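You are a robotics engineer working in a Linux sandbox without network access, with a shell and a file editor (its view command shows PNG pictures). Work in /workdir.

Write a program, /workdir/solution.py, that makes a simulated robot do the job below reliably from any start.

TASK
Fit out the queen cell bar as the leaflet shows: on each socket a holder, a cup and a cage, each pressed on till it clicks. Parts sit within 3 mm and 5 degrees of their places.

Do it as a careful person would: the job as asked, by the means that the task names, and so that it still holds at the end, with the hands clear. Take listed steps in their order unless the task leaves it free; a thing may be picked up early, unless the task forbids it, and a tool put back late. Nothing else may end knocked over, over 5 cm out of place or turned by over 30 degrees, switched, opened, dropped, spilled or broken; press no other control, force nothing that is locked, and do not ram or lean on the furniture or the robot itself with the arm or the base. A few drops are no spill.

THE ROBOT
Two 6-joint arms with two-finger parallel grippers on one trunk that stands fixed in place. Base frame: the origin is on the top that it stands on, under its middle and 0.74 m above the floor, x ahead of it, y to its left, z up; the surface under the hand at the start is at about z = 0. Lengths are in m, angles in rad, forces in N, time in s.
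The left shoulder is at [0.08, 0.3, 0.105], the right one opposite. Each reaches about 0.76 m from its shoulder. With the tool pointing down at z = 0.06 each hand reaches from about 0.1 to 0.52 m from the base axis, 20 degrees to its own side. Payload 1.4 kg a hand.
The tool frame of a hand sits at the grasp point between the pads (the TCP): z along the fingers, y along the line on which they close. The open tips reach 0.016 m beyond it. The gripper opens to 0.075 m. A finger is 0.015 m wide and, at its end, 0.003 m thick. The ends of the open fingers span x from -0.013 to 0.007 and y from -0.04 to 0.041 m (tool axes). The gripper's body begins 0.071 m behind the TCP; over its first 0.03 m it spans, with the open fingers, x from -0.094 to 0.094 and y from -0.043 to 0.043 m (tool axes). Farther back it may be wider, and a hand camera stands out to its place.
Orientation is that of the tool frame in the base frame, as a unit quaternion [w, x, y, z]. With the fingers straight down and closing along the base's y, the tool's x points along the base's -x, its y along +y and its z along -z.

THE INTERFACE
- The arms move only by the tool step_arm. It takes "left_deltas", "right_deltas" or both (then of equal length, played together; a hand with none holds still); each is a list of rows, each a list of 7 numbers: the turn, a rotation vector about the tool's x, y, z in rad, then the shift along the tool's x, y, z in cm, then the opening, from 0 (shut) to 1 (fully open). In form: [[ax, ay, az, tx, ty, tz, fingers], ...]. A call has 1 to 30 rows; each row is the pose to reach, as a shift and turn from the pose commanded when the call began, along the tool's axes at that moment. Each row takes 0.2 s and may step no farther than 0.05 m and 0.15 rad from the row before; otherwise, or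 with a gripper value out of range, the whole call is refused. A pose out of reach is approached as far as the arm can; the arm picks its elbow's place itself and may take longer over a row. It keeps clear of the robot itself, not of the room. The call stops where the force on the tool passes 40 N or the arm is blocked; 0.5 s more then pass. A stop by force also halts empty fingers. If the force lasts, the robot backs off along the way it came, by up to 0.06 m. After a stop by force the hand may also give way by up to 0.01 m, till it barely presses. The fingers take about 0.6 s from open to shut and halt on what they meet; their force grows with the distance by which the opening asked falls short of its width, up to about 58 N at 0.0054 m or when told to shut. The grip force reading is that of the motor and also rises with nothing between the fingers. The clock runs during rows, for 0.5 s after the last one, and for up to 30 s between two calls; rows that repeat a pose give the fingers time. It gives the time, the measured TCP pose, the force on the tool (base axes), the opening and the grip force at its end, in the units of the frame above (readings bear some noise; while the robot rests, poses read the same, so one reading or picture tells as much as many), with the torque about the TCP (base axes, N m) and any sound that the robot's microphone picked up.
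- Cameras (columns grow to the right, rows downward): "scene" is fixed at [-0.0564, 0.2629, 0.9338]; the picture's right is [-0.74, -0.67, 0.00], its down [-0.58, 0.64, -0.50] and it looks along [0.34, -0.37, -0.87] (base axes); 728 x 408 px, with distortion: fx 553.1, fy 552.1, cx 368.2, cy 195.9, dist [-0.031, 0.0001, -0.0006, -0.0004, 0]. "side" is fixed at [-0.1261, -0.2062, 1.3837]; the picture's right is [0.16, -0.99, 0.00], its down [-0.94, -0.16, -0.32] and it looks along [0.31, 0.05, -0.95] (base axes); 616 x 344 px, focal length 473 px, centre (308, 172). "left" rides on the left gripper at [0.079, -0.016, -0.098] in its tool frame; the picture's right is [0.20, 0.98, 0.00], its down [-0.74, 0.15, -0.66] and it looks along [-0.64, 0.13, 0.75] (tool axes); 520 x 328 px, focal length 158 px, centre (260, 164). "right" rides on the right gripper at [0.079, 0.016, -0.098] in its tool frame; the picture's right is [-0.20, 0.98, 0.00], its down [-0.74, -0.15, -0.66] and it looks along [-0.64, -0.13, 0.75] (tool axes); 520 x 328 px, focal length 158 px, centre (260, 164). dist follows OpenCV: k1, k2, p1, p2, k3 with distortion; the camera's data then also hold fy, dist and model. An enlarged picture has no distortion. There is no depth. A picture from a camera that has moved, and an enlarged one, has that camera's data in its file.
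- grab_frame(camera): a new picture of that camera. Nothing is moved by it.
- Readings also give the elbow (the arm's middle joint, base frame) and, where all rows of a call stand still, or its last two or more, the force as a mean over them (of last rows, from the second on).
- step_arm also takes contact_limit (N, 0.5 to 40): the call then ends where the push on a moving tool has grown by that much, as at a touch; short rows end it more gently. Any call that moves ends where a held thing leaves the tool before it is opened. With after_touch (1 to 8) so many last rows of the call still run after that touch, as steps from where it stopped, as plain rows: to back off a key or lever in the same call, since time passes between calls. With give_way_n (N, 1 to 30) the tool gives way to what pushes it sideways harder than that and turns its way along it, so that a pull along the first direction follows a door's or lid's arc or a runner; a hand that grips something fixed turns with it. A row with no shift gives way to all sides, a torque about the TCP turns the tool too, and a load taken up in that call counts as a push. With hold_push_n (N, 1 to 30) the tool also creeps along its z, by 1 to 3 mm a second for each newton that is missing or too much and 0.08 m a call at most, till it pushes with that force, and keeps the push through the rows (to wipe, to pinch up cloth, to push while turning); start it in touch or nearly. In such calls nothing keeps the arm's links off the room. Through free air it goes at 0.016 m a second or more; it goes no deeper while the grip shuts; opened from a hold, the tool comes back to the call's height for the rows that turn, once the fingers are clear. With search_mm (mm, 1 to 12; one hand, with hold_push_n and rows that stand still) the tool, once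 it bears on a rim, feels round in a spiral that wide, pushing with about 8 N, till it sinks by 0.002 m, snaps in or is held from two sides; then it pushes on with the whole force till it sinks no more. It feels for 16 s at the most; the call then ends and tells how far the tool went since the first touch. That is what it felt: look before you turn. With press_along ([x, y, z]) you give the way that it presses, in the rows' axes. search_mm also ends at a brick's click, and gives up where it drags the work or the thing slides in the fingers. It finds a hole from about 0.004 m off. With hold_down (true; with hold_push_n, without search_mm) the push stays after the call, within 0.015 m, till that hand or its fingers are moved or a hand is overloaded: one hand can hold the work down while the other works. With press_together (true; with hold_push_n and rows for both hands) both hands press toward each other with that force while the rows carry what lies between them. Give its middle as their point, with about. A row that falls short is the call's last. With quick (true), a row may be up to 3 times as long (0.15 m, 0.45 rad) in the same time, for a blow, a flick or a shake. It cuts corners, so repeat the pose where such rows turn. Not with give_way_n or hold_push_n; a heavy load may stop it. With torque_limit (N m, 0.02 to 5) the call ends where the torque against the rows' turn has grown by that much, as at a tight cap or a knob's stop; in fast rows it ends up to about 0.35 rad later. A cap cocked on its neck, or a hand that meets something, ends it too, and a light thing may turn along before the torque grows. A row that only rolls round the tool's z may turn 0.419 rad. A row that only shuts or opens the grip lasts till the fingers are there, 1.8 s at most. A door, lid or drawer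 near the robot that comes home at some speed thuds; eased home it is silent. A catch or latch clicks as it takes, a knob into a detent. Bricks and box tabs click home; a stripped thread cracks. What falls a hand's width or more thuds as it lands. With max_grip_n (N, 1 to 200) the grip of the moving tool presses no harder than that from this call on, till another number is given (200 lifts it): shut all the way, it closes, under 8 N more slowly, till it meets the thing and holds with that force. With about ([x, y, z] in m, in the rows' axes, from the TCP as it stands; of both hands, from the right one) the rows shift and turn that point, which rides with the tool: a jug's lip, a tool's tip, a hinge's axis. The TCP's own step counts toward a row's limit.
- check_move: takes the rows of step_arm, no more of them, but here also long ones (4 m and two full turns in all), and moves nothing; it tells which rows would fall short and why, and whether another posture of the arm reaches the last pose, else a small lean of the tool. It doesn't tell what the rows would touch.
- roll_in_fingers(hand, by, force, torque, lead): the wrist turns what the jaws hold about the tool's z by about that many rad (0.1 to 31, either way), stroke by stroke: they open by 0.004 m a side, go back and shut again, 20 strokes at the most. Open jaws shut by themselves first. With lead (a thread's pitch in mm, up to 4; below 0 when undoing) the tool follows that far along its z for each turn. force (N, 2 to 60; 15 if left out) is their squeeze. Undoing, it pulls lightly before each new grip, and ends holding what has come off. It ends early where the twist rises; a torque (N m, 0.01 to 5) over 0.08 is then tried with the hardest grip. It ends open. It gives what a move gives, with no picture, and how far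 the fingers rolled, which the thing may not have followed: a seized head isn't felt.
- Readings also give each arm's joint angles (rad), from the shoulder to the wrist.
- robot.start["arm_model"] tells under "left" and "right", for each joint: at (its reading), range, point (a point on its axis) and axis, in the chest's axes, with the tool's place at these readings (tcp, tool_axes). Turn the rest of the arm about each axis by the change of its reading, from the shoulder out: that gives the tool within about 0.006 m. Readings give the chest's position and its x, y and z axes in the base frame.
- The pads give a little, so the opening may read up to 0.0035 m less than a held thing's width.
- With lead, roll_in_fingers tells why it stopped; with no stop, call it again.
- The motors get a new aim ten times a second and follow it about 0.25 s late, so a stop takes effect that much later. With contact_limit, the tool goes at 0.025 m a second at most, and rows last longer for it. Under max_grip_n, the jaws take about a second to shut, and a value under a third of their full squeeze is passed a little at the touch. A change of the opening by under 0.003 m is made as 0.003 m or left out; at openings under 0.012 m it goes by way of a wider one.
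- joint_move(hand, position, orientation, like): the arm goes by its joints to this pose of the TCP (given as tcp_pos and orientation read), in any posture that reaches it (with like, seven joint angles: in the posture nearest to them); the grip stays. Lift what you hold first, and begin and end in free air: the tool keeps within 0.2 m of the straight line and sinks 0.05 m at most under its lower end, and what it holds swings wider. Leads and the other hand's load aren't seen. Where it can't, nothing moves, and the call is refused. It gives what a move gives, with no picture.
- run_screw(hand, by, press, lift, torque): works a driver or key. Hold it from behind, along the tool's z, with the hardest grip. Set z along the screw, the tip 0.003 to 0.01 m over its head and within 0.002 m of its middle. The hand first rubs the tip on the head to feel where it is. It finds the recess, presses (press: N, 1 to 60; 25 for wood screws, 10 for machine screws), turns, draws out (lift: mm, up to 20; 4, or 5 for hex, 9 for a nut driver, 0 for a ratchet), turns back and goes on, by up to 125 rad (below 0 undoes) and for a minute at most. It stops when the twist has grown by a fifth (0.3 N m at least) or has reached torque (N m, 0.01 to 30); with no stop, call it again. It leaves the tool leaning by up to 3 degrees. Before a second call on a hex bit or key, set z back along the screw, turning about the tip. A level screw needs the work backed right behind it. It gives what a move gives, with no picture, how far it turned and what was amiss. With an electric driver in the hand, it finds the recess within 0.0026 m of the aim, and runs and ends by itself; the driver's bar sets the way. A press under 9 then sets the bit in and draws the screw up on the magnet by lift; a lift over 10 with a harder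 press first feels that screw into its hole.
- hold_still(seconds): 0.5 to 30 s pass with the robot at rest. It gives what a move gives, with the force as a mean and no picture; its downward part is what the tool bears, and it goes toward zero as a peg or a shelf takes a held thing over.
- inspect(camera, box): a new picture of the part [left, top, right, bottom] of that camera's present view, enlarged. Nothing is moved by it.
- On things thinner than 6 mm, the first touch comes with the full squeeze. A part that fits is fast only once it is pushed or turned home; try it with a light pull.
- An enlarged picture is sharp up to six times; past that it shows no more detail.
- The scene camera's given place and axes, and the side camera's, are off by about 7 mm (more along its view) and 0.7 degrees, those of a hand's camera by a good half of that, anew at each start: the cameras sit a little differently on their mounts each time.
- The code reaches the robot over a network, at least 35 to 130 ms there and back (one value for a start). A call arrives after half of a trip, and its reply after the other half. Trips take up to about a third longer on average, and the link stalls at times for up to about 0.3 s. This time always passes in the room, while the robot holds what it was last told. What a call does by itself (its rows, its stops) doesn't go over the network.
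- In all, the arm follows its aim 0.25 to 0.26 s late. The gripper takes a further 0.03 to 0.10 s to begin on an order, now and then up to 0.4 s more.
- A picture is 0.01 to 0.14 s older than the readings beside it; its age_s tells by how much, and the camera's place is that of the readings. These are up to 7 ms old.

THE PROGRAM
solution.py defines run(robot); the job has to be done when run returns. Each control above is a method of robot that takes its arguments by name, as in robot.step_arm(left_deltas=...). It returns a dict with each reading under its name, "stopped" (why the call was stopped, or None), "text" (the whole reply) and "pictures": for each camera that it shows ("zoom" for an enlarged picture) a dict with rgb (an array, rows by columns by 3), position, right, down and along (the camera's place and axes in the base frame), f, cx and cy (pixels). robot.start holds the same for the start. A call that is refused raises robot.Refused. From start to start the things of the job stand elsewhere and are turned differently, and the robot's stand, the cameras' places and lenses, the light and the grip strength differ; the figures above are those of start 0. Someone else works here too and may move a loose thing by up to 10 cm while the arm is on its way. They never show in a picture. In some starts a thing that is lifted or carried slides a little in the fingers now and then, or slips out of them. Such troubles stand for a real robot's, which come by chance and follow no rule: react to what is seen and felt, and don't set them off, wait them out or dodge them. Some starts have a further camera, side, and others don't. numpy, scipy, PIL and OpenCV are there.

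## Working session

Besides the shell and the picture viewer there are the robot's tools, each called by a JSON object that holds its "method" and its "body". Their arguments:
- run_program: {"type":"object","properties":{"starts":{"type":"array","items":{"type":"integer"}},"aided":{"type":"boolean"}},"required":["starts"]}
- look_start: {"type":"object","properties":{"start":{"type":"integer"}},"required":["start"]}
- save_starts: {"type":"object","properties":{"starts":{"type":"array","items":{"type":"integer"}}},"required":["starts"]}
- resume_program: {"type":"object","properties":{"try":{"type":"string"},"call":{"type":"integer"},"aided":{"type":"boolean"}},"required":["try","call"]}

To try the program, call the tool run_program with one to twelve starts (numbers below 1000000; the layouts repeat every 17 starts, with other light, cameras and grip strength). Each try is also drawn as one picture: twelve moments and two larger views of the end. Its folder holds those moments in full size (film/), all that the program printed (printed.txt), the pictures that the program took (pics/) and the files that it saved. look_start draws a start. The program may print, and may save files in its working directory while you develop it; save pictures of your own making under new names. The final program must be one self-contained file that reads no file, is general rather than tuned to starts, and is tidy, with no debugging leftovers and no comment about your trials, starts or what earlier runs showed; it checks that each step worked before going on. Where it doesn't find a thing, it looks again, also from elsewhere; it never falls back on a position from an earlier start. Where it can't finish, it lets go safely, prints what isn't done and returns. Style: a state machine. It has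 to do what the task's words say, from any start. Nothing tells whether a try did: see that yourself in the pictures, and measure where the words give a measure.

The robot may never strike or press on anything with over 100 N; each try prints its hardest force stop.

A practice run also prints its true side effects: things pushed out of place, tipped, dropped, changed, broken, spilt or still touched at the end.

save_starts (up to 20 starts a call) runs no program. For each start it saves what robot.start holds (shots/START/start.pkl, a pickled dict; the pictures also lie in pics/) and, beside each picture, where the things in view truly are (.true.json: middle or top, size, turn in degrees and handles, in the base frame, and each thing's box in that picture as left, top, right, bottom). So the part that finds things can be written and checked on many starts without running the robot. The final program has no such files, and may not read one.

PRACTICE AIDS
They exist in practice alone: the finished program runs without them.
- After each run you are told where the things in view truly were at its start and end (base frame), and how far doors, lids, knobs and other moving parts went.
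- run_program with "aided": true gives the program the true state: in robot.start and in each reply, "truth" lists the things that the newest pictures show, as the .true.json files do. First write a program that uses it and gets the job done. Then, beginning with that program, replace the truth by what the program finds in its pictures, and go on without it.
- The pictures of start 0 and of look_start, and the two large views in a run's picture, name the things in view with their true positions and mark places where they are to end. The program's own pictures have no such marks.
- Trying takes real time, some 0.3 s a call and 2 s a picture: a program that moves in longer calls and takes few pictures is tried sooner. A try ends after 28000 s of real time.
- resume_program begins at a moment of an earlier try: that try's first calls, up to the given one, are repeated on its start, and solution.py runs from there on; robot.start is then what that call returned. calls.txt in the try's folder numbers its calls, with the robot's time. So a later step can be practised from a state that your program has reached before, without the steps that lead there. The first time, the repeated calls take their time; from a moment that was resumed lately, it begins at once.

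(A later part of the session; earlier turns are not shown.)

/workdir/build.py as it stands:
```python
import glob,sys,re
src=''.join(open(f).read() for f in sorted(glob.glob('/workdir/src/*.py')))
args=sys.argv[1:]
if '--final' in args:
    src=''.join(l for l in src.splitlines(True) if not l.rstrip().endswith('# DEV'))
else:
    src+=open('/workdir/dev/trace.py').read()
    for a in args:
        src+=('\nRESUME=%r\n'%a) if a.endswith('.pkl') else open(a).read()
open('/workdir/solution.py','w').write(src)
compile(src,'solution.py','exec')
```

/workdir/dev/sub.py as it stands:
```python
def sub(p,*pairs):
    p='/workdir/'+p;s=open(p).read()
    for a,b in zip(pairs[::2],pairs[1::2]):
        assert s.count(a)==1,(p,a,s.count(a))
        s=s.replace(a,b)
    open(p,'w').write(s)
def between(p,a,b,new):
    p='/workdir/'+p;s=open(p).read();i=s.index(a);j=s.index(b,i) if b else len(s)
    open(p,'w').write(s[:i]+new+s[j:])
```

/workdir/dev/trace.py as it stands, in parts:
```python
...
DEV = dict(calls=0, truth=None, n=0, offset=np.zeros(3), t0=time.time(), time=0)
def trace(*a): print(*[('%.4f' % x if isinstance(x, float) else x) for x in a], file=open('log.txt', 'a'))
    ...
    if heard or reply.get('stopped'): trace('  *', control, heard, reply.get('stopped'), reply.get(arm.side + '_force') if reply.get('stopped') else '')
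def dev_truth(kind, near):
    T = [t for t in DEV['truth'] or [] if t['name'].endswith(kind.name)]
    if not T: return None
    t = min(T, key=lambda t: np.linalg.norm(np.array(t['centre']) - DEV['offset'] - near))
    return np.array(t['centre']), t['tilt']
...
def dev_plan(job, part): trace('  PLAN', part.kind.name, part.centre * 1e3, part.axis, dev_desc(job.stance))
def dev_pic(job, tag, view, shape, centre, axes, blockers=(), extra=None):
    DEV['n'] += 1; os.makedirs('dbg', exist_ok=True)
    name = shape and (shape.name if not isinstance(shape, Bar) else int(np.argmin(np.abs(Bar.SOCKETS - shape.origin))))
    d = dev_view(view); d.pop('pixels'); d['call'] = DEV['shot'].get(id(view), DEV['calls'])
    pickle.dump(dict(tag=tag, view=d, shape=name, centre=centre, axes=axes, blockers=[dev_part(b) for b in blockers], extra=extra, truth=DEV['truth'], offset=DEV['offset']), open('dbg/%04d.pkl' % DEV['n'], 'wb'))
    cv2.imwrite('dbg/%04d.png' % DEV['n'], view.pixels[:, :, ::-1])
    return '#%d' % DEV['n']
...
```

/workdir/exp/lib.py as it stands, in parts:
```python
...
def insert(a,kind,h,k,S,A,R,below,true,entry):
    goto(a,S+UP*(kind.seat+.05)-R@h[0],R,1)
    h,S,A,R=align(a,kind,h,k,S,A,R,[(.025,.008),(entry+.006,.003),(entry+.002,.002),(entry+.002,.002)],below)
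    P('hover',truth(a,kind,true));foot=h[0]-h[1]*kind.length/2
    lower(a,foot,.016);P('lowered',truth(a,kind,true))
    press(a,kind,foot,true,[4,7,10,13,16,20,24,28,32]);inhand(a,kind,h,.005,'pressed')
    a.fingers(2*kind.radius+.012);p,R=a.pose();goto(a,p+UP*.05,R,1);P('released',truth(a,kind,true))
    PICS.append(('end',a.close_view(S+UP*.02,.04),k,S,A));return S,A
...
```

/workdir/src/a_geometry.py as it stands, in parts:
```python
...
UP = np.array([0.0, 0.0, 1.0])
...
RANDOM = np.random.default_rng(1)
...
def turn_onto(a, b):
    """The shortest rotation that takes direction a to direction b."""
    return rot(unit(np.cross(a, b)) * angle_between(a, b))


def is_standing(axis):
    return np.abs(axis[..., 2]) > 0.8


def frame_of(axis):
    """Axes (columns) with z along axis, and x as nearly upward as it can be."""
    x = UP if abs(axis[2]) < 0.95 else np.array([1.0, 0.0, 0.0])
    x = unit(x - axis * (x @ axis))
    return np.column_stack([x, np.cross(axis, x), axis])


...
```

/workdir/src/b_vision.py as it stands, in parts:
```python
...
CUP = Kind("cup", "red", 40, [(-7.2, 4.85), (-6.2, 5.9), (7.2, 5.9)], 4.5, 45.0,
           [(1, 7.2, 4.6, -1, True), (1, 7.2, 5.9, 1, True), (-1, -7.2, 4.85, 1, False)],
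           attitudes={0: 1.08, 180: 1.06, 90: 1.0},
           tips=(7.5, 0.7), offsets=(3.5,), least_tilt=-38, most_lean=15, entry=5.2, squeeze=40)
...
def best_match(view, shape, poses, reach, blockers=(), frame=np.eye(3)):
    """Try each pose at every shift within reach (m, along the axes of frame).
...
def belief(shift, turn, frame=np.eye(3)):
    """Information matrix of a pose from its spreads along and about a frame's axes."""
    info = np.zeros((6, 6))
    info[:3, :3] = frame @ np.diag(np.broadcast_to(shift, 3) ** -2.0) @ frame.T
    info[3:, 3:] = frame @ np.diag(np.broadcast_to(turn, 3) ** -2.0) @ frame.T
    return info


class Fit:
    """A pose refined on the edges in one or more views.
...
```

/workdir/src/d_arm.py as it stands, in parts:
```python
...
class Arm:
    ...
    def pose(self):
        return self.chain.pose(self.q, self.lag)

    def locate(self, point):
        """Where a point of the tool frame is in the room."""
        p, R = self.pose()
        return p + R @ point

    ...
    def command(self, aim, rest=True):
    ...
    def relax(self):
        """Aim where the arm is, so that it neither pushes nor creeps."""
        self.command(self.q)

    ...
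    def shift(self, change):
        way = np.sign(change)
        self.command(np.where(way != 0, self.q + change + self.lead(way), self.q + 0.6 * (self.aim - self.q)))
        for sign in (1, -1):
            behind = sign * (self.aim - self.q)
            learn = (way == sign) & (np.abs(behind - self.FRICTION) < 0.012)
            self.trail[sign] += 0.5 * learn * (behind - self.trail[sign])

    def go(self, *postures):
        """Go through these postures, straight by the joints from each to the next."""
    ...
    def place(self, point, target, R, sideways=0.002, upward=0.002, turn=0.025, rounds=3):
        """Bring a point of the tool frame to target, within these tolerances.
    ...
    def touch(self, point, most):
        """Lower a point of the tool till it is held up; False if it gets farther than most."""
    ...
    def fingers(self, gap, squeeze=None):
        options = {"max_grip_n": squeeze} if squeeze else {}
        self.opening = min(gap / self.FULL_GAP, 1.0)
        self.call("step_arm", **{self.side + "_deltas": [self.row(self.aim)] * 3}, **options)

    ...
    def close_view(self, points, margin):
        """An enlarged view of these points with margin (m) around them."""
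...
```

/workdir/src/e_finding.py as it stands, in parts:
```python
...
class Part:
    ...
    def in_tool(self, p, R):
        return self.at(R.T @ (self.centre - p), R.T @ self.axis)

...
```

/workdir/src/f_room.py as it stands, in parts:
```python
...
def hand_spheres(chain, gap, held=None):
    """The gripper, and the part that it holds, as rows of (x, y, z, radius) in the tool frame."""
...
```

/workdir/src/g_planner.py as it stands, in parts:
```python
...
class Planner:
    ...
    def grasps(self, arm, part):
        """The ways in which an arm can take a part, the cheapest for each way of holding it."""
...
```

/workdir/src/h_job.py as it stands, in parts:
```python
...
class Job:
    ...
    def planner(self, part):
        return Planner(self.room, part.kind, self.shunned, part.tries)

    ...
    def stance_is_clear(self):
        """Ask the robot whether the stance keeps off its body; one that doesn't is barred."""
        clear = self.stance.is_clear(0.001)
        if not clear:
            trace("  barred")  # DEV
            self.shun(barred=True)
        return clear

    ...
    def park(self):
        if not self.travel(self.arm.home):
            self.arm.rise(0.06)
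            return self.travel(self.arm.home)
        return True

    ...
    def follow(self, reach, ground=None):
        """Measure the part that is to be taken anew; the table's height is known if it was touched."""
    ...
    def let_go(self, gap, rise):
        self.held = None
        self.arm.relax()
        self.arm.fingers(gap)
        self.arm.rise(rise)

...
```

```bash
cd /workdir && cat runs/027_start0/log.txt | sed 's/  */ /g; s/\[ /[/g' | cut -c1-260
```

```text
[choose] call 1483 t 1367 cpu 1 mem 154 filled [2 1 1 2 2]
 PLAN cup [305.65 -118.81 7.2 ] [0. 0. 1.] l p[305. -119. 24.] b15 t-0 l0 g24 c0.7 sNone
[approach] call 1483 t 1367 cpu 1 mem 154 filled [2 1 1 2 2]
 c 1489 joint_move q [969. 688. 990. 1323. 1360. -840.] aim-q [1.75 22.83 -13.54 19.49 25.6 -75.72] p [301.45 -59.76 93.8 ] aimp [305.99 -57.15 87.6 ] F [-5.1, 8.9, -2.5] [319. -114. 7.]
 c 1490 joint_move q [1028. 719. 888. 1447. 1482. -1503.] aim-q [1.42 23.64 -15.35 20.94 25.08 -77.81] p [315.43 -72.06 108.74] aimp [318.85 -71.65 103.16] F [-6.3, 8.8, -3.7] [319. -114. 7.]
 c 1491 joint_move q [1122. 916. 730. 1470. 1538. -1728.] aim-q [-0.96 3.74 -11.62 5.83 24.57 -35.62] p [300.81 -119.75 62.22] aimp [305.08 -120.13 64.36] F [-5.1, 9.7, -4.1] [319. -114. 7.]
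 c 1492 hold_still q [1122. 918. 723. 1475. 1548. -1749.] aim-q [-0.96 1.74 -4.62 0.83 14.57 -14.62] p [302.6 -120.04 63.46] aimp [305.08 -120.13 64.36] F [-4.0, 6.9, -3.2] [319. -114. 7.]
 seen #161 [311.57 -113.36 9.34] moved [5.92 5.45 2.14] turned 1 ev 1.00 was 1.50 face [24.6 4.23] TRUE-est [-4.58 1.9 -2.34] tilt 0
[grasp] call 1493 t 1378 cpu 2 mem 154 filled [2 1 1 2 2]
 c 1494 joint_move q [1098. 894. 874. 1372. 1536. -1763.] aim-q [-6.59 -40.74 21.33 -31.74 -12.81 -15.61] p [308.28 -110.01 36.13] aimp [311.03 -114.67 49.05] F [5.6, -11.1, 1.9] [320. -115. 7.]
 c 1495 hold_still q [1096. 887. 880. 1353. 1532. -1763.] aim-q [-4.59 -33.74 15.33 -12.74 -8.81 -15.61] p [309.03 -113.21 37.5 ] aimp [311.03 -114.67 49.05] F [6.3, -11.4, 1.4] [320. -115. 7.]
 c 1496 joint_move q [1096. 887. 880. 1353. 1543. -1763.] aim-q [-2.76 -33.3 9.2 -7.64 15.94 -9.36] p [310.67 -112.4 37.97] aimp [315.54 -112.31 51.91] F [1.5, -5.8, -0.2] [320. -115. 7.]
 c 1497 hold_still q [1096. 887. 880. 1353. 1545. -1763.] aim-q [-2.76 -33.3 9.2 -7.64 13.94 -9.36] p [310.55 -112.46 37.93] aimp [315.54 -112.31 51.91] F [2.9, -4.8, 0.0] [320. -115. 7.]
 c 1498 joint_move q [1096. 885. 880. 1353. 1545. -1763.] aim-q [-1.65 -31.29 5.52 -4.59 8.36 -5.62] p [310.6 -112.57 38.86] aimp [314.25 -112.92 52.58] F [5.2, -9.7, 0.1] [320. -115. 7.]
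 c 1499 hold_still q [1096. 885. 880. 1353. 1545. -1763.] aim-q [-1.65 -31.29 5.52 -4.59 8.36 -5.62] p [310.6 -112.57 38.86] aimp [314.25 -112.92 52.58] F [4.9, -10.1, 1.6] [320. -115. 7.]
 c 1500 joint_move q [1098. 885. 880. 1353. 1545. -1763.] aim-q [-2.99 -31.29 3.31 -2.75 5.02 -3.37] p [309.77 -113.08 38.86] aimp [313.48 -113.29 53. ] F [3.8, -7.5, 0.2] [320. -115. 7.]
 c 1501 hold_still q [1098. 885. 880. 1353. 1545. -1763.] aim-q [-2.99 -31.29 3.31 -2.75 5.02 -3.37] p [309.77 -113.08 38.86] aimp [313.48 -113.29 53. ] F [2.7, -7.1, 0.0] [320. -115. 7.]
 follow #162 sup 0.92 n 112 [309.67 -116.02 9.4 ] tool [-0.73 3.38 29.4 ] gamma -0.2 side -1.1 gap 23.9 TRUE-est [-1.68 3.56 -2.4 ] tilt 0
 c 1503 joint_move q [1103. 883. 956. 1285. 1545. -1761.] aim-q [3.82 -23.59 15.82 -26.44 3.01 16.41] p [306.99 -112.84 20.61] aimp [308.47 -116.41 27.96] F [5.0, -8.5, 0.0] [319. -114. 7.]
 c 1504 hold_still q [1103. 883. 956. 1272. 1545. -1759.] aim-q [3.82 -23.59 15.82 -13.44 3.01 14.41] p [309.62 -114.73 20.64] aimp [308.47 -116.41 27.96] F [4.5, -7.8, 2.1] [319. -114. 7.]
 c 1505 joint_move q [1103. 883. 956. 1271. 1538. -1759.] aim-q [2.29 -30.02 9.49 -7.06 -13.06 8.65] p [308.68 -115.45 20.35] aimp [306.05 -118.59 31.59] F [5.0, -9.3, 1.4] [319. -114. 7.]
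 c 1506 hold_still q [1103. 883. 956. 1271. 1536. -1759.] aim-q [2.29 -30.02 9.49 -7.06 -11.06 8.65] p [308.8 -115.39 20.38] aimp [306.05 -118.59 31.59] F [5.6, -9.4, 0.7] [319. -114. 7.]
 c 1507 joint_move q [1101. 883. 956. 1276. 1536. -1761.] aim-q [3.37 -18.01 -33.31 19.76 -6.64 7.19] p [309.13 -113.91 20.36] aimp [307.89 -119.73 37.08] F [-1.5, 3.3, -3.1] [319. -114. 7.]
 c 1508 hold_still q [1101. 883. 949. 1279. 1536. -1761.] aim-q [3.37 -18.01 -26.31 16.76 -6.64 7.19] p [309.87 -115.4 22.16] aimp [307.89 -119.73 37.08] F [-1.3, 1.9, -3.0] [319. -114. 7.]
 c 1509 joint_move q [1101. 881. 949. 1279. 1531. -1761.] aim-q [2.02 -25.35 -15.79 10.05 -11.97 4.31] p [309.04 -115.6 22.52] aimp [306.84 -120.04 38.34] F [-0.5, 1.7, -3.3] [319. -114. 7.]
 c 1510 hold_still q [1101. 881. 949. 1279. 1529. -1761.] aim-q [2.02 -25.35 -15.79 10.05 -9.97 4.31] p [308.75 -115.74 22.44] aimp [306.84 -120.04 38.34] F [-1.3, 1.5, -2.6] [319. -114. 7.]
 follow #163 sup 0.88 n 112 [309.07 -115.36 8.56] tool [0.62 -0.19 13.87] gamma -0.9 side -0.4 gap 23.9 TRUE-est [-2.08 3.89 -1.56] tilt 0
 c 1512 joint_move q [1101. 881. 930. 1293. 1531. -1761.] aim-q [1.21 -15.21 -10.93 9.2 -7.98 2.59] p [309.59 -116.7 27.34] aimp [307.58 -119.18 37.33] F [-2.3, 4.0, -2.5] [319. -114. 7.]
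 c 1513 hold_still q [1101. 881. 925. 1302. 1531. -1761.] aim-q [1.21 -15.21 -5.93 0.2 -7.98 2.59] p [309.17 -115.85 28.58] aimp [307.58 -119.18 37.33] F [-2.0, 3.9, -2.7] [319. -114. 7.]
 c 1514 joint_move q [1101. 881. 951. 1285. 1531. -1761.] aim-q [0.73 -9.13 1.94 -7.42 -4.79 1.55] p [308.2 -113.88 21.99] aimp [307.14 -116.57 26. ] F [4.1, -7.1, 1.7] [319. -114. 7.]
 c 1515 hold_still q [1100. 881. 953. 1283. 1531. -1761.] aim-q [1.73 -9.13 -0.06 -5.42 -4.79 1.55] p [308.46 -113.33 21.83] aimp [307.14 -116.57 26. ] F [0.8, -1.7, -0.2] [319. -114. 7.]
 c 1516 joint_move q [1101. 881. 948. 1283. 1529. -1761.] aim-q [0.04 -5.48 -21.48 11.12 -12.3 0.93] p [308.29 -114.81 23.02] aimp [306.95 -119.01 30.66] F [-2.6, 5.1, -2.9] [319. -114. 7.]
 c 1517 hold_still q [1101. 881. 944. 1285. 1529. -1761.] aim-q [0.04 -5.48 -17.48 9.12 -12.3 0.93] p [308.35 -114.95 23.68] aimp [306.95 -119.01 30.66] F [-2.7, 5.1, -2.7] [319. -114. 7.]
```

```bash
cd /workdir && python3 - <<'E'
import sys; sys.path.insert(0,'dev')
from sub import sub
sub('src/d_arm.py','''            self.trail[sign] += 0.5 * learn * (behind - self.trail[sign])
''','''            self.trail[sign] += 0.5 * learn * (behind - self.trail[sign])
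        dev_shift(self, start, change)  # DEV
''','''        way = np.sign(change)
        self.command(np.where''','''        way = np.sign(change)
        start = self.q, self.aim  # DEV
        self.command(np.where''')
s=open('dev/trace.py').read()
s=s.replace("def dev_truth(","""def dev_shift(arm, start, change):
    print(int(arm.side == 'left'), DEV['calls'], *['%.4f' % x for x in np.r_[start[0], start[1], change, arm.q, arm.aim]], file=open('shifts.txt', 'a'))
def dev_truth(""",1)
open('dev/trace.py','w').write(s)
E
cat > exp/e64.py <<'E'
class Exp(Job):
    MOST_VISITS = {}
    trials = 0
    def choose(self):
        if DEV['calls'] > 2300: return self.finish
        opts = []
        for part in self.room.loose:
            if part.kind is CUP and not is_standing(part.axis):
                for arm in self.arms:
                    for st in self.planner(part).grasps(arm, part):
                        if st.R[2, 0] < -0.65 and abs(st.R[2, 1]) < 0.05 and st.R[:, 0] @ part.axis > 0.6 and st.gap > 0.02 and st.cost < 2.5:
                            opts.append((st.cost + part.moves, part, st))
        if not opts: return self.finish
        _, self.part, self.stance = min(opts, key=lambda o: o[0])
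        dev_plan(self, self.part)
        return self.approach if self.stance_is_clear() else self.choose
    def grasp(self):
        arm, part, kind, stance = self.arm, self.part, CUP, self.stance
        part.moves += 1
        grip = part.in_tool(stance.p, stance.R)
        def move(height, sideways, upward, along=0.0):
            R = turn_onto(part.axis, self.seen.axis) @ stance.R
            arm.place(grip.centre, self.seen.centre + UP * height + self.seen.axis * along, R, sideways, upward, rounds=4)
        move(0.022, 0.0015, 0.002)
        found, ground = self.follow(0.004), None
        spheres = hand_spheres(arm.chain, arm.gap)
        lowest = spheres[np.argmin(spheres[:, :3] @ stance.R[2] - spheres[:, 3])]
        move(0.005, 0.0015, 0.0015)
        if arm.touch(lowest[:3], 0.01):
            ground = arm.locate(lowest[:3])[2] - lowest[3]
            found = self.follow(0.003, ground)
            for k in range(14):
                if not found: break
                along, height = RANDOM.uniform(-0.004, 0.0025), RANDOM.uniform(-0.0005, 0.002)
                move(height, 0.001, 0.0007, along)
                arm.relax()
                found = self.follow(0.002, ground)
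                if not found: break
                p, R = arm.pose(); corner = arm.locate(np.array([0.007, 0, 0.0165])) - self.seen.centre
                before = self.seen
                v0 = arm.close_view(before.ends, 0.012)
                f0 = Fit([v0], CUP, before.centre, frame_of(before.axis), belief(0.003, [0.004, 0.004, 0.1][::1]))
                t0 = v0.tool.T @ (f0.centre - v0.tcp)
                arm.fingers(0.0, 6); g1 = arm.gap
                g2 = 0; t1 = t0 * 0; a1 = t1; dz = (arm.pose()[0] - p)[2]
                if g1 > 0.008:
                    arm.fingers(0.0, 40); g2 = arm.gap
                if g2 > 0.008:
                    v1 = arm.close_view(before.ends, 0.012)
                    _, c, a = best_match(v1, CUP, [(before.centre, frame_of(before.axis))], 0.003)
                    f1 = Fit([v1], CUP, c, a, belief(0.003, 0.1)); t1 = v1.tool.T @ (f1.centre - v1.tcp); a1 = v1.tool.T @ f1.axis
                    dev_pic(self, 'after', v1, CUP, f1.centre, f1.axes)
                print(arm.side, *['%.2f' % (x * 1e3) for x in (corner @ before.axis, corner[2], corner @ R[:, 1], g1, g2, dz, *t0, *t1, *a1)], DEV['n'], file=open('trials.txt', 'a'))
                arm.relax(); arm.fingers(stance.gap)
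                if g2 < 0.008: break
                found = self.follow(0.003, ground)
        self.let_go(stance.gap, stance.rise)
        self.park()
        r = arm.robot.inspect(camera='scene', box=[0, 0, 728, 408]); DEV['truth'] = r['truth']
        T = [np.array(t['centre']) - DEV['offset'] for t in r['truth'] if t['name'].endswith('cup')]
        others = [p for p in self.room.loose if p.kind is CUP and p is not part]
        T = [t for t in T if all(np.hypot(*(t - o.centre)[:2]) > 0.015 for o in others)]
        if T: part.centre[:2] = min(T, key=lambda t: np.linalg.norm(t - part.centre))[:2]
        return self.choose
Job = Exp
E
python3 build.py exp/e64.py; grep -n "class Part" -A45 src/e_finding.py | head -80
```

```text
5:class Part:
6-    """A part in the room or in a tool's frame.
7-
8-    evidence tells how surely its axis points to its top, tries how often it went down on each
9-    socket without a click, moves how often it was set down on the table.
10-    """
11-
12-    def __init__(self, kind, centre, axis, evidence=0.0):
13-        self.kind, self.centre, self.axis, self.evidence = kind, centre, axis, evidence
14-        self.tries, self.moves = np.zeros(len(Bar.SOCKETS)), 0
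15-
16-    @property
17-    def ends(self):
18-        """Its foot and its top."""
19-        return self.centre + np.outer([-0.5, 0.5], self.axis) * self.kind.length
20-
21-    @property
22-    def cylinder(self):
23-        return np.r_[self.centre, self.axis, self.kind.length / 2, self.kind.radius]
24-
25-    def distance_to(self, parts):
26-        """From its middle to the nearest of these parts."""
27-        return cylinder_distance(self.centre, [part.cylinder for part in parts])
28-
29-    def at(self, centre, axis):
30-        """The same part in another pose."""
31-        part = copy.copy(self)
32-        part.centre, part.axis = centre, axis
33-        return part
34-
35-    def in_tool(self, p, R):
36-        return self.at(R.T @ (self.centre - p), R.T @ self.axis)
37-
38-    def between_pads(self):
39-        """The part, given in the tool's frame, once the fingers have centred and squared it."""
40-        square = [1, 0, 1] if abs(self.axis[1]) < 0.7 else [0, 1, 0]
41-        return self.at(self.centre * [1, 0, 1], unit(self.axis * square))
42-
43-    def in_room(self, p, R):
44-        return self.at(p + R @ self.centre, R @ self.axis)
45-
46-
47-class Mosaic:
48-    """What a set of views shows of the table, laid on the plan."""
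49-
50-    def __init__(self, views):
```

{"method": "run_program", "body": {"starts": [12,1,7,10], "aided": true}}

```text
start 12: the program crashed; ended at 98 s after 121 calls; force stops 0; side effects: none; picture: runs/028_start12/film.png
truly, at the start (base frame, m): cup holder middle [0.281, 0.155, 0.008], turned -157.0 degrees; queen cell cup middle [0.266, -0.191, 0.006], turned 154.0 degrees; cell cage middle [0.221, -0.511, 0.012], turned 3.0 degrees; cup holder middle [0.373, 0.199, 0.008], turned 129.0 degrees; queen cell cup middle [0.092, 0.003, 0.006], turned 136.0 degrees; cell cage middle [0.325, 0.056, 0.012], turned -46.0 degrees; cup holder middle [0.315, -0.17, 0.008], turned -167.0 degrees; queen cell cup middle [0.284, -0.007, 0.006], turned 15.0 degrees; cell cage middle [0.388, -0.458, 0.012], turned 97.0 degrees; cup holder middle [0.306, 0.22, 0.008], turned -148.0 degrees; cell cage middle [0.402, -0.257, 0.012], turned -9.0 degrees; cup holder middle [0.147, -0.43, 0.008], turned 50.0 degrees; queen cell cup middle [0.37, -0.18, 0.006], turned 91.0 degrees; cell cage middle [0.334, -0.197, 0.012], turned -101.0 degrees; leaflet middle [0.551, -0.238, 0.133], turned -90.0 degrees; enamel mug middle [0.61, 0.32, 0.04], turned -60.0 degrees
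truly, at the end (base frame, m): cup holder middle [0.235, 0.217, 0.008], turned -143.0 degrees; queen cell cup middle [0.266, -0.191, 0.006], turned 154.0 degrees; cell cage middle [0.221, -0.511, 0.012], turned 3.0 degrees; cup holder middle [0.373, 0.199, 0.008], turned 129.0 degrees; queen cell cup middle [0.092, 0.003, 0.006], turned 136.0 degrees; cell cage middle [0.325, 0.056, 0.012], turned -46.0 degrees; cup holder middle [0.315, -0.17, 0.008], turned -167.0 degrees; queen cell cup middle [0.284, -0.007, 0.006], turned 15.0 degrees; cell cage middle [0.388, -0.458, 0.012], turned 97.0 degrees; cup holder middle [0.306, 0.22, 0.008], turned -148.0 degrees; queen cell cup middle [0.303, -0.056, 0.006], turned 57.0 degrees; cell cage middle [0.402, -0.257, 0.012], turned -9.0 degrees; cup holder middle [0.147, -0.43, 0.008], turned 50.0 degrees; queen cell cup middle [0.37, -0.18, 0.006], turned 91.0 degrees; cell cage middle [0.334, -0.197, 0.012], turned -101.0 degrees; cell bar middle [0.185, -0.18, 0.024], turned -90.0 degrees
Traceback (most recent call last):
  File "solution.py", line 2355, in run
    job.work()
    ~~~~~~~~^^
  File "solution.py", line 1802, in work
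    state = state()
  File "solution.py", line 2369, in choose
    for st in self.planner(part).grasps(arm, part):
              ~~~~~~~~~~~~^^^^^^
  File "solution.py", line 1812, in planner
    return Planner(self.room, part.kind, self.shunned, part.tries)
  File "solution.py", line 1564, in __init__
    self.reluctance = 8 * self.STEP * (tries[self.sockets] - tries[self.sockets].min())
                                                             ~~~~~~~~~~~~~~~~~~~~~~~^^
ValueError: zero-size array to reduction operation minimum which has no identity

start 1: the program crashed; ended at 92 s after 121 calls; force stops 0; side effects: none; picture: runs/028_start1/film.png
truly, at the start (base frame, m): cup holder middle [0.233, 0.193, 0.008], turned 73.0 degrees; queen cell cup middle [0.394, 0.077, 0.006], turned -86.0 degrees; cell cage middle [0.284, -0.376, 0.012], turned -176.0 degrees; cup holder middle [0.285, 0.069, 0.008], turned -167.0 degrees; queen cell cup middle [0.523, 0.11, 0.006], turned -114.0 degrees; cell cage middle [0.325, -0.029, 0.012], turned -27.0 degrees; cup holder middle [0.317, -0.156, 0.008], turned -135.0 degrees; queen cell cup middle [0.41, -0.119, 0.006], turned 104.0 degrees; cell cage middle [0.417, -0.4, 0.012], turned 41.0 degrees; cup holder middle [0.346, 0.067, 0.008], turned -73.0 degrees; queen cell cup middle [0.275, -0.175, 0.006], turned -142.0 degrees; cell cage middle [0.286, -0.296, 0.033], turned -75.0 degrees; cup holder middle [0.454, -0.12, 0.008], turned 99.0 degrees; queen cell cup middle [0.397, -0.169, 0.006], turned 179.0 degrees; cell cage middle [0.284, -0.242, 0.011], turned -167.0 degrees; leaflet middle [0.601, -0.235, 0.133], turned -96.0 degrees
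truly, at the end (base frame, m): cup holder middle [0.233, 0.193, 0.008], turned 73.0 degrees; queen cell cup middle [0.394, 0.077, 0.006], turned -86.0 degrees; cell cage middle [0.284, -0.376, 0.012], turned -176.0 degrees; cup holder middle [0.285, 0.069, 0.008], turned -167.0 degrees; queen cell cup middle [0.523, 0.11, 0.006], turned -114.0 degrees; cell cage middle [0.325, -0.029, 0.012], turned -27.0 degrees; cup holder middle [0.317, -0.156, 0.008], turned -135.0 degrees; queen cell cup middle [0.41, -0.119, 0.006], turned 104.0 degrees; cell cage middle [0.417, -0.4, 0.012], turned 41.0 degrees; cup holder middle [0.346, 0.067, 0.008], turned -73.0 degrees; queen cell cup middle [0.275, -0.175, 0.006], turned -142.0 degrees; cell cage middle [0.286, -0.296, 0.033], turned -75.0 degrees; cup holder middle [0.454, -0.12, 0.008], turned 99.0 degrees; queen cell cup middle [0.397, -0.169, 0.006], turned 179.0 degrees; cell cage middle [0.284, -0.242, 0.011], turned -167.0 degrees; cell bar middle [0.235, -0.18, 0.024], turned -90.0 degrees
Traceback (most recent call last):
  File "solution.py", line 2355, in run
    job.work()
    ~~~~~~~~^^
  File "solution.py", line 1802, in work
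    state = state()
  File "solution.py", line 2369, in choose
    for st in self.planner(part).grasps(arm, part):
              ~~~~~~~~~~~~^^^^^^
  File "solution.py", line 1812, in planner
    return Planner(self.room, part.kind, self.shunned, part.tries)
  File "solution.py", line 1564, in __init__
    self.reluctance = 8 * self.STEP * (tries[self.sockets] - tries[self.sockets].min())
                                                             ~~~~~~~~~~~~~~~~~~~~~~~^^
ValueError: zero-size array to reduction operation minimum which has no identity

start 7: the program crashed; ended at 95 s after 121 calls; force stops 0; side effects: none; picture: runs/028_start7/film.png
truly, at the start (base frame, m): cup holder middle [0.405, 0.297, 0.008], turned 111.0 degrees; queen cell cup middle [0.431, 0.208, 0.006], turned 27.0 degrees; cell cage middle [0.14, 0.043, 0.012], turned 57.0 degrees; cup holder middle [0.459, 0.375, 0.008], turned -51.0 degrees; queen cell cup middle [0.339, 0.537, 0.006], turned 94.0 degrees; cell cage middle [0.357, 0.17, 0.012], turned -173.0 degrees; cup holder middle [0.46, 0.458, 0.008], turned -165.0 degrees; queen cell cup middle [0.289, 0.167, 0.006], turned -176.0 degrees; cell cage middle [0.284, -0.001, 0.011], turned 166.0 degrees; cup holder middle [0.45, 0.54, 0.008], turned 21.0 degrees; queen cell cup middle [0.263, 0.552, 0.006], turned -127.0 degrees; cell cage middle [0.136, -0.147, 0.012], turned -125.0 degrees; cup holder middle [0.336, 0.259, 0.008], turned -122.0 degrees; queen cell cup middle [0.303, 0.104, 0.006], turned 57.0 degrees; cell cage middle [0.398, -0.222, 0.012], turned 108.0 degrees; cell bar middle [0.235, 0.17, 0.024], turned -90.0 degrees
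truly, at the end (base frame, m): cup holder middle [0.405, 0.297, 0.008], turned 111.0 degrees; queen cell cup middle [0.431, 0.208, 0.006], turned 27.0 degrees; cell cage middle [0.14, 0.043, 0.012], turned 57.0 degrees; cup holder middle [0.459, 0.375, 0.008], turned -51.0 degrees; queen cell cup middle [0.339, 0.537, 0.006], turned 94.0 degrees; cell cage middle [0.357, 0.17, 0.012], turned -173.0 degrees; cup holder middle [0.46, 0.458, 0.008], turned -165.0 degrees; queen cell cup middle [0.289, 0.167, 0.006], turned -176.0 degrees; cell cage middle [0.284, -0.001, 0.011], turned 166.0 degrees; cup holder middle [0.45, 0.54, 0.008], turned 21.0 degrees; queen cell cup middle [0.263, 0.552, 0.006], turned -127.0 degrees; cell cage middle [0.136, -0.147, 0.012], turned -125.0 degrees; cup holder middle [0.336, 0.259, 0.008], turned -122.0 degrees; queen cell cup middle [0.303, 0.104, 0.006], turned 57.0 degrees; cell cage middle [0.398, -0.222, 0.012], turned 108.0 degrees; cell bar middle [0.235, 0.17, 0.024], turned -90.0 degrees
Traceback (most recent call last):
  File "solution.py", line 2355, in run
    job.work()
    ~~~~~~~~^^
  File "solution.py", line 1802, in work
    state = state()
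  File "solution.py", line 2369, in choose
    for st in self.planner(part).grasps(arm, part):
              ~~~~~~~~~~~~^^^^^^
  File "solution.py", line 1812, in planner
    return Planner(self.room, part.kind, self.shunned, part.tries)
  File "solution.py", line 1564, in __init__
    self.reluctance = 8 * self.STEP * (tries[self.sockets] - tries[self.sockets].min())
                                                             ~~~~~~~~~~~~~~~~~~~~~~~^^
ValueError: zero-size array to reduction operation minimum which has no identity

start 10: the program crashed; ended at 93 s after 121 calls; force stops 0; side effects: none; picture: runs/028_start10/film.png
truly, at the start (base frame, m): cup holder middle [0.347, 0.158, 0.008], turned -16.0 degrees; queen cell cup middle [0.261, 0.123, 0.006], turned -163.0 degrees; cell cage middle [0.303, -0.158, 0.012], turned 175.0 degrees; cup holder middle [0.263, -0.138, 0.008], turned 25.0 degrees; queen cell cup middle [0.169, 0.064, 0.006], turned 179.0 degrees; cell cage middle [0.212, -0.563, 0.012], turned -20.0 degrees; cup holder middle [0.255, 0.039, 0.008], turned -18.0 degrees; queen cell cup middle [0.385, -0.165, 0.006], turned 131.0 degrees; cell cage middle [0.313, -0.554, 0.012], turned -88.0 degrees; cup holder middle [0.143, 0.104, 0.008], turned -20.0 degrees; queen cell cup middle [0.251, -0.219, 0.006], turned -51.0 degrees; cell cage middle [0.245, -0.311, 0.012], turned -12.0 degrees; cup holder middle [0.383, 0.104, 0.008], turned -8.0 degrees; queen cell cup middle [0.11, 0.164, 0.006], turned -11.0 degrees; cell cage middle [0.338, -0.382, 0.012], turned -147.0 degrees; enamel mug middle [0.61, 0.32, 0.04], turned -60.0 degrees
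truly, at the end (base frame, m): cup holder middle [0.347, 0.158, 0.008], turned -16.0 degrees; queen cell cup middle [0.261, 0.123, 0.006], turned -163.0 degrees; cell cage middle [0.303, -0.158, 0.012], turned 175.0 degrees; cup holder middle [0.263, -0.138, 0.008], turned 25.0 degrees; queen cell cup middle [0.169, 0.064, 0.006], turned 179.0 degrees; cell cage middle [0.212, -0.563, 0.012], turned -20.0 degrees; cup holder middle [0.255, 0.039, 0.008], turned -18.0 degrees; queen cell cup middle [0.385, -0.165, 0.006], turned 131.0 degrees; cell cage middle [0.313, -0.554, 0.012], turned -88.0 degrees; cup holder middle [0.143, 0.104, 0.008], turned -20.0 degrees; queen cell cup middle [0.251, -0.219, 0.006], turned -51.0 degrees; cell cage middle [0.245, -0.311, 0.012], turned -12.0 degrees; cup holder middle [0.383, 0.104, 0.008], turned -8.0 degrees; queen cell cup middle [0.11, 0.164, 0.006], turned -11.0 degrees; cell cage middle [0.338, -0.382, 0.012], turned -147.0 degrees; cell bar middle [0.185, -0.18, 0.024], turned -90.0 degrees
Traceback (most recent call last):
  File "solution.py", line 2355, in run
    job.work()
    ~~~~~~~~^^
  File "solution.py", line 1802, in work
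    state = state()
  File "solution.py", line 2369, in choose
    for st in self.planner(part).grasps(arm, part):
              ~~~~~~~~~~~~^^^^^^
  File "solution.py", line 1812, in planner
    return Planner(self.room, part.kind, self.shunned, part.tries)
  File "solution.py", line 1564, in __init__
    self.reluctance = 8 * self.STEP * (tries[self.sockets] - tries[self.sockets].min())
                                                             ~~~~~~~~~~~~~~~~~~~~~~~^^
ValueError: zero-size array to reduction operation minimum which has no identity
```

```bash
cd /workdir && sed -i 's/^        opts = \[\]$/        opts = []; self.room.filled[:] = 1/' exp/e64.py && python3 build.py exp/e64.py
```

```text
(no output)
```

{"method": "run_program", "body": {"starts": [12,1,7], "aided": true}}

```text
start 12: the program ran to its end; ended at 99 s after 123 calls; force stops 0; side effects: none; picture: runs/029_start12/film.png
truly, at the start (base frame, m): cup holder middle [0.281, 0.155, 0.008], turned -157.0 degrees; queen cell cup middle [0.266, -0.191, 0.006], turned 154.0 degrees; cell cage middle [0.221, -0.511, 0.012], turned 3.0 degrees; cup holder middle [0.373, 0.199, 0.008], turned 129.0 degrees; queen cell cup middle [0.092, 0.003, 0.006], turned 136.0 degrees; cell cage middle [0.325, 0.056, 0.012], turned -46.0 degrees; cup holder middle [0.315, -0.17, 0.008], turned -167.0 degrees; queen cell cup middle [0.284, -0.007, 0.006], turned 15.0 degrees; cell cage middle [0.388, -0.458, 0.012], turned 97.0 degrees; cup holder middle [0.306, 0.22, 0.008], turned -148.0 degrees; cell cage middle [0.402, -0.257, 0.012], turned -9.0 degrees; cup holder middle [0.147, -0.43, 0.008], turned 50.0 degrees; queen cell cup middle [0.37, -0.18, 0.006],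 turned 91.0 degrees; cell cage middle [0.334, -0.197, 0.012], turned -101.0 degrees; leaflet middle [0.551, -0.238, 0.133], turned -90.0 degrees; enamel mug middle [0.61, 0.32, 0.04], turned -60.0 degrees
truly, at the end (base frame, m): cup holder middle [0.281, 0.155, 0.008], turned -157.0 degrees; queen cell cup middle [0.266, -0.191, 0.006], turned 154.0 degrees; cell cage middle [0.221, -0.511, 0.012], turned 3.0 degrees; cup holder middle [0.373, 0.199, 0.008], turned 129.0 degrees; queen cell cup middle [0.092, 0.003, 0.006], turned 136.0 degrees; cell cage middle [0.325, 0.056, 0.012], turned -46.0 degrees; cup holder middle [0.315, -0.17, 0.008], turned -167.0 degrees; queen cell cup middle [0.284, -0.007, 0.006], turned 15.0 degrees; cell cage middle [0.388, -0.458, 0.012], turned 97.0 degrees; cup holder middle [0.306, 0.22, 0.008], turned -148.0 degrees; queen cell cup middle [0.303, -0.056, 0.006], turned 57.0 degrees; cell cage middle [0.402, -0.257, 0.012], turned -9.0 degrees; cup holder middle [0.147, -0.43, 0.008], turned 50.0 degrees; queen cell cup middle [0.37, -0.18, 0.006], turned 91.0 degrees; cell cage middle [0.334, -0.197, 0.012], turned -101.0 degrees; cell bar middle [0.185, -0.18, 0.024], turned -90.0 degrees
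Not done: no cup on sockets [1, 2, 3, 4, 5].
Not done: no cage on sockets [1, 2, 3, 4, 5].
END [1 1 1 1 1] {'survey': 1, 'choose': 1, 'finish': 1}

start 1: the program ran to its end; ended at 506 s after 599 calls; force stops 0; side effects: none; picture: runs/029_start1/film.png
truly, at the start (base frame, m): cup holder middle [0.233, 0.193, 0.008], turned 73.0 degrees; queen cell cup middle [0.394, 0.077, 0.006], turned -86.0 degrees; cell cage middle [0.284, -0.376, 0.012], turned -176.0 degrees; cup holder middle [0.285, 0.069, 0.008], turned -167.0 degrees; queen cell cup middle [0.523, 0.11, 0.006], turned -114.0 degrees; cell cage middle [0.325, -0.029, 0.012], turned -27.0 degrees; cup holder middle [0.317, -0.156, 0.008], turned -135.0 degrees; queen cell cup middle [0.41, -0.119, 0.006], turned 104.0 degrees; cell cage middle [0.417, -0.4, 0.012], turned 41.0 degrees; cup holder middle [0.346, 0.067, 0.008], turned -73.0 degrees; queen cell cup middle [0.275, -0.175, 0.006], turned -142.0 degrees; cell cage middle [0.286, -0.296, 0.033], turned -75.0 degrees; cup holder middle [0.454, -0.12, 0.008], turned 99.0 degrees; queen cell cup middle [0.397, -0.169, 0.006], turned 179.0 degrees; cell cage middle [0.284, -0.242, 0.011], turned -167.0 degrees; leaflet middle [0.601, -0.235, 0.133], turned -96.0 degrees
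truly, at the end (base frame, m): cup holder middle [0.233, 0.193, 0.008], turned 73.0 degrees; queen cell cup middle [0.388, 0.061, 0.006], turned 110.0 degrees; cell cage middle [0.284, -0.376, 0.012], turned -176.0 degrees; cup holder middle [0.285, 0.069, 0.008], turned -167.0 degrees; queen cell cup middle [0.523, 0.11, 0.006], turned -114.0 degrees; cell cage middle [0.325, -0.029, 0.012], turned -27.0 degrees; cup holder middle [0.317, -0.156, 0.008], turned -135.0 degrees; queen cell cup middle [0.402, -0.104, 0.006], turned 162.0 degrees; cell cage middle [0.417, -0.4, 0.012], turned 41.0 degrees; cup holder middle [0.346, 0.067, 0.008], turned -73.0 degrees; queen cell cup middle [0.275, -0.175, 0.006], turned -142.0 degrees; cell cage middle [0.286, -0.296, 0.033], turned -75.0 degrees; cup holder middle [0.454, -0.12, 0.008], turned 99.0 degrees; queen cell cup middle [0.397, -0.169, 0.006], turned 179.0 degrees; cell cage middle [0.284, -0.242, 0.011], turned -167.0 degrees; cell bar middle [0.235, -0.18, 0.024], turned -90.0 degrees
Not done: no cup on sockets [1, 2, 3, 4, 5].
Not done: no cage on sockets [1, 2, 3, 4, 5].
END [1 1 1 1 1] {'survey': 1, 'choose': 7, 'approach': 6, 'grasp': 3, 'finish': 1}

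start 7: the program ran to its end; ended at 685 s after 778 calls; force stops 0; side effects: none; picture: runs/029_start7/film.png
truly, at the start (base frame, m): cup holder middle [0.405, 0.297, 0.008], turned 111.0 degrees; queen cell cup middle [0.431, 0.208, 0.006], turned 27.0 degrees; cell cage middle [0.14, 0.043, 0.012], turned 57.0 degrees; cup holder middle [0.459, 0.375, 0.008], turned -51.0 degrees; queen cell cup middle [0.339, 0.537, 0.006], turned 94.0 degrees; cell cage middle [0.357, 0.17, 0.012], turned -173.0 degrees; cup holder middle [0.46, 0.458, 0.008], turned -165.0 degrees; queen cell cup middle [0.289, 0.167, 0.006], turned -176.0 degrees; cell cage middle [0.284, -0.001, 0.011], turned 166.0 degrees; cup holder middle [0.45, 0.54, 0.008], turned 21.0 degrees; queen cell cup middle [0.263, 0.552, 0.006], turned -127.0 degrees; cell cage middle [0.136, -0.147, 0.012], turned -125.0 degrees; cup holder middle [0.336, 0.259, 0.008], turned -122.0 degrees; queen cell cup middle [0.303, 0.104, 0.006], turned 57.0 degrees; cell cage middle [0.398, -0.222, 0.012], turned 108.0 degrees; cell bar middle [0.235, 0.17, 0.024], turned -90.0 degrees
truly, at the end (base frame, m): cup holder middle [0.405, 0.297, 0.008], turned 111.0 degrees; queen cell cup middle [0.431, 0.208, 0.006], turned 27.0 degrees; cell cage middle [0.14, 0.043, 0.012], turned 57.0 degrees; cup holder middle [0.459, 0.375, 0.008], turned -51.0 degrees; queen cell cup middle [0.363, 0.58, 0.006], turned -76.0 degrees; cell cage middle [0.357, 0.17, 0.012], turned -173.0 degrees; cup holder middle [0.46, 0.458, 0.008], turned -165.0 degrees; queen cell cup middle [0.289, 0.167, 0.006], turned -176.0 degrees; cell cage middle [0.284, -0.001, 0.011], turned 166.0 degrees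; cup holder middle [0.45, 0.54, 0.008], turned 21.0 degrees; queen cell cup middle [0.263, 0.552, 0.006], turned -127.0 degrees; cell cage middle [0.136, -0.147, 0.012], turned -125.0 degrees; cup holder middle [0.336, 0.259, 0.008], turned -122.0 degrees; queen cell cup middle [0.303, 0.104, 0.006], turned 57.0 degrees; cell cage middle [0.398, -0.222, 0.012], turned 108.0 degrees; cell bar middle [0.235, 0.17, 0.024], turned -90.0 degrees
Not done: no cup on sockets [1, 2, 3, 4, 5].
Not done: no cage on sockets [1, 2, 3, 4, 5].
END [1 1 1 1 1] {'survey': 1, 'choose': 9, 'approach': 8, 'grasp': 4, 'recover': 1, 'finish': 1}
```

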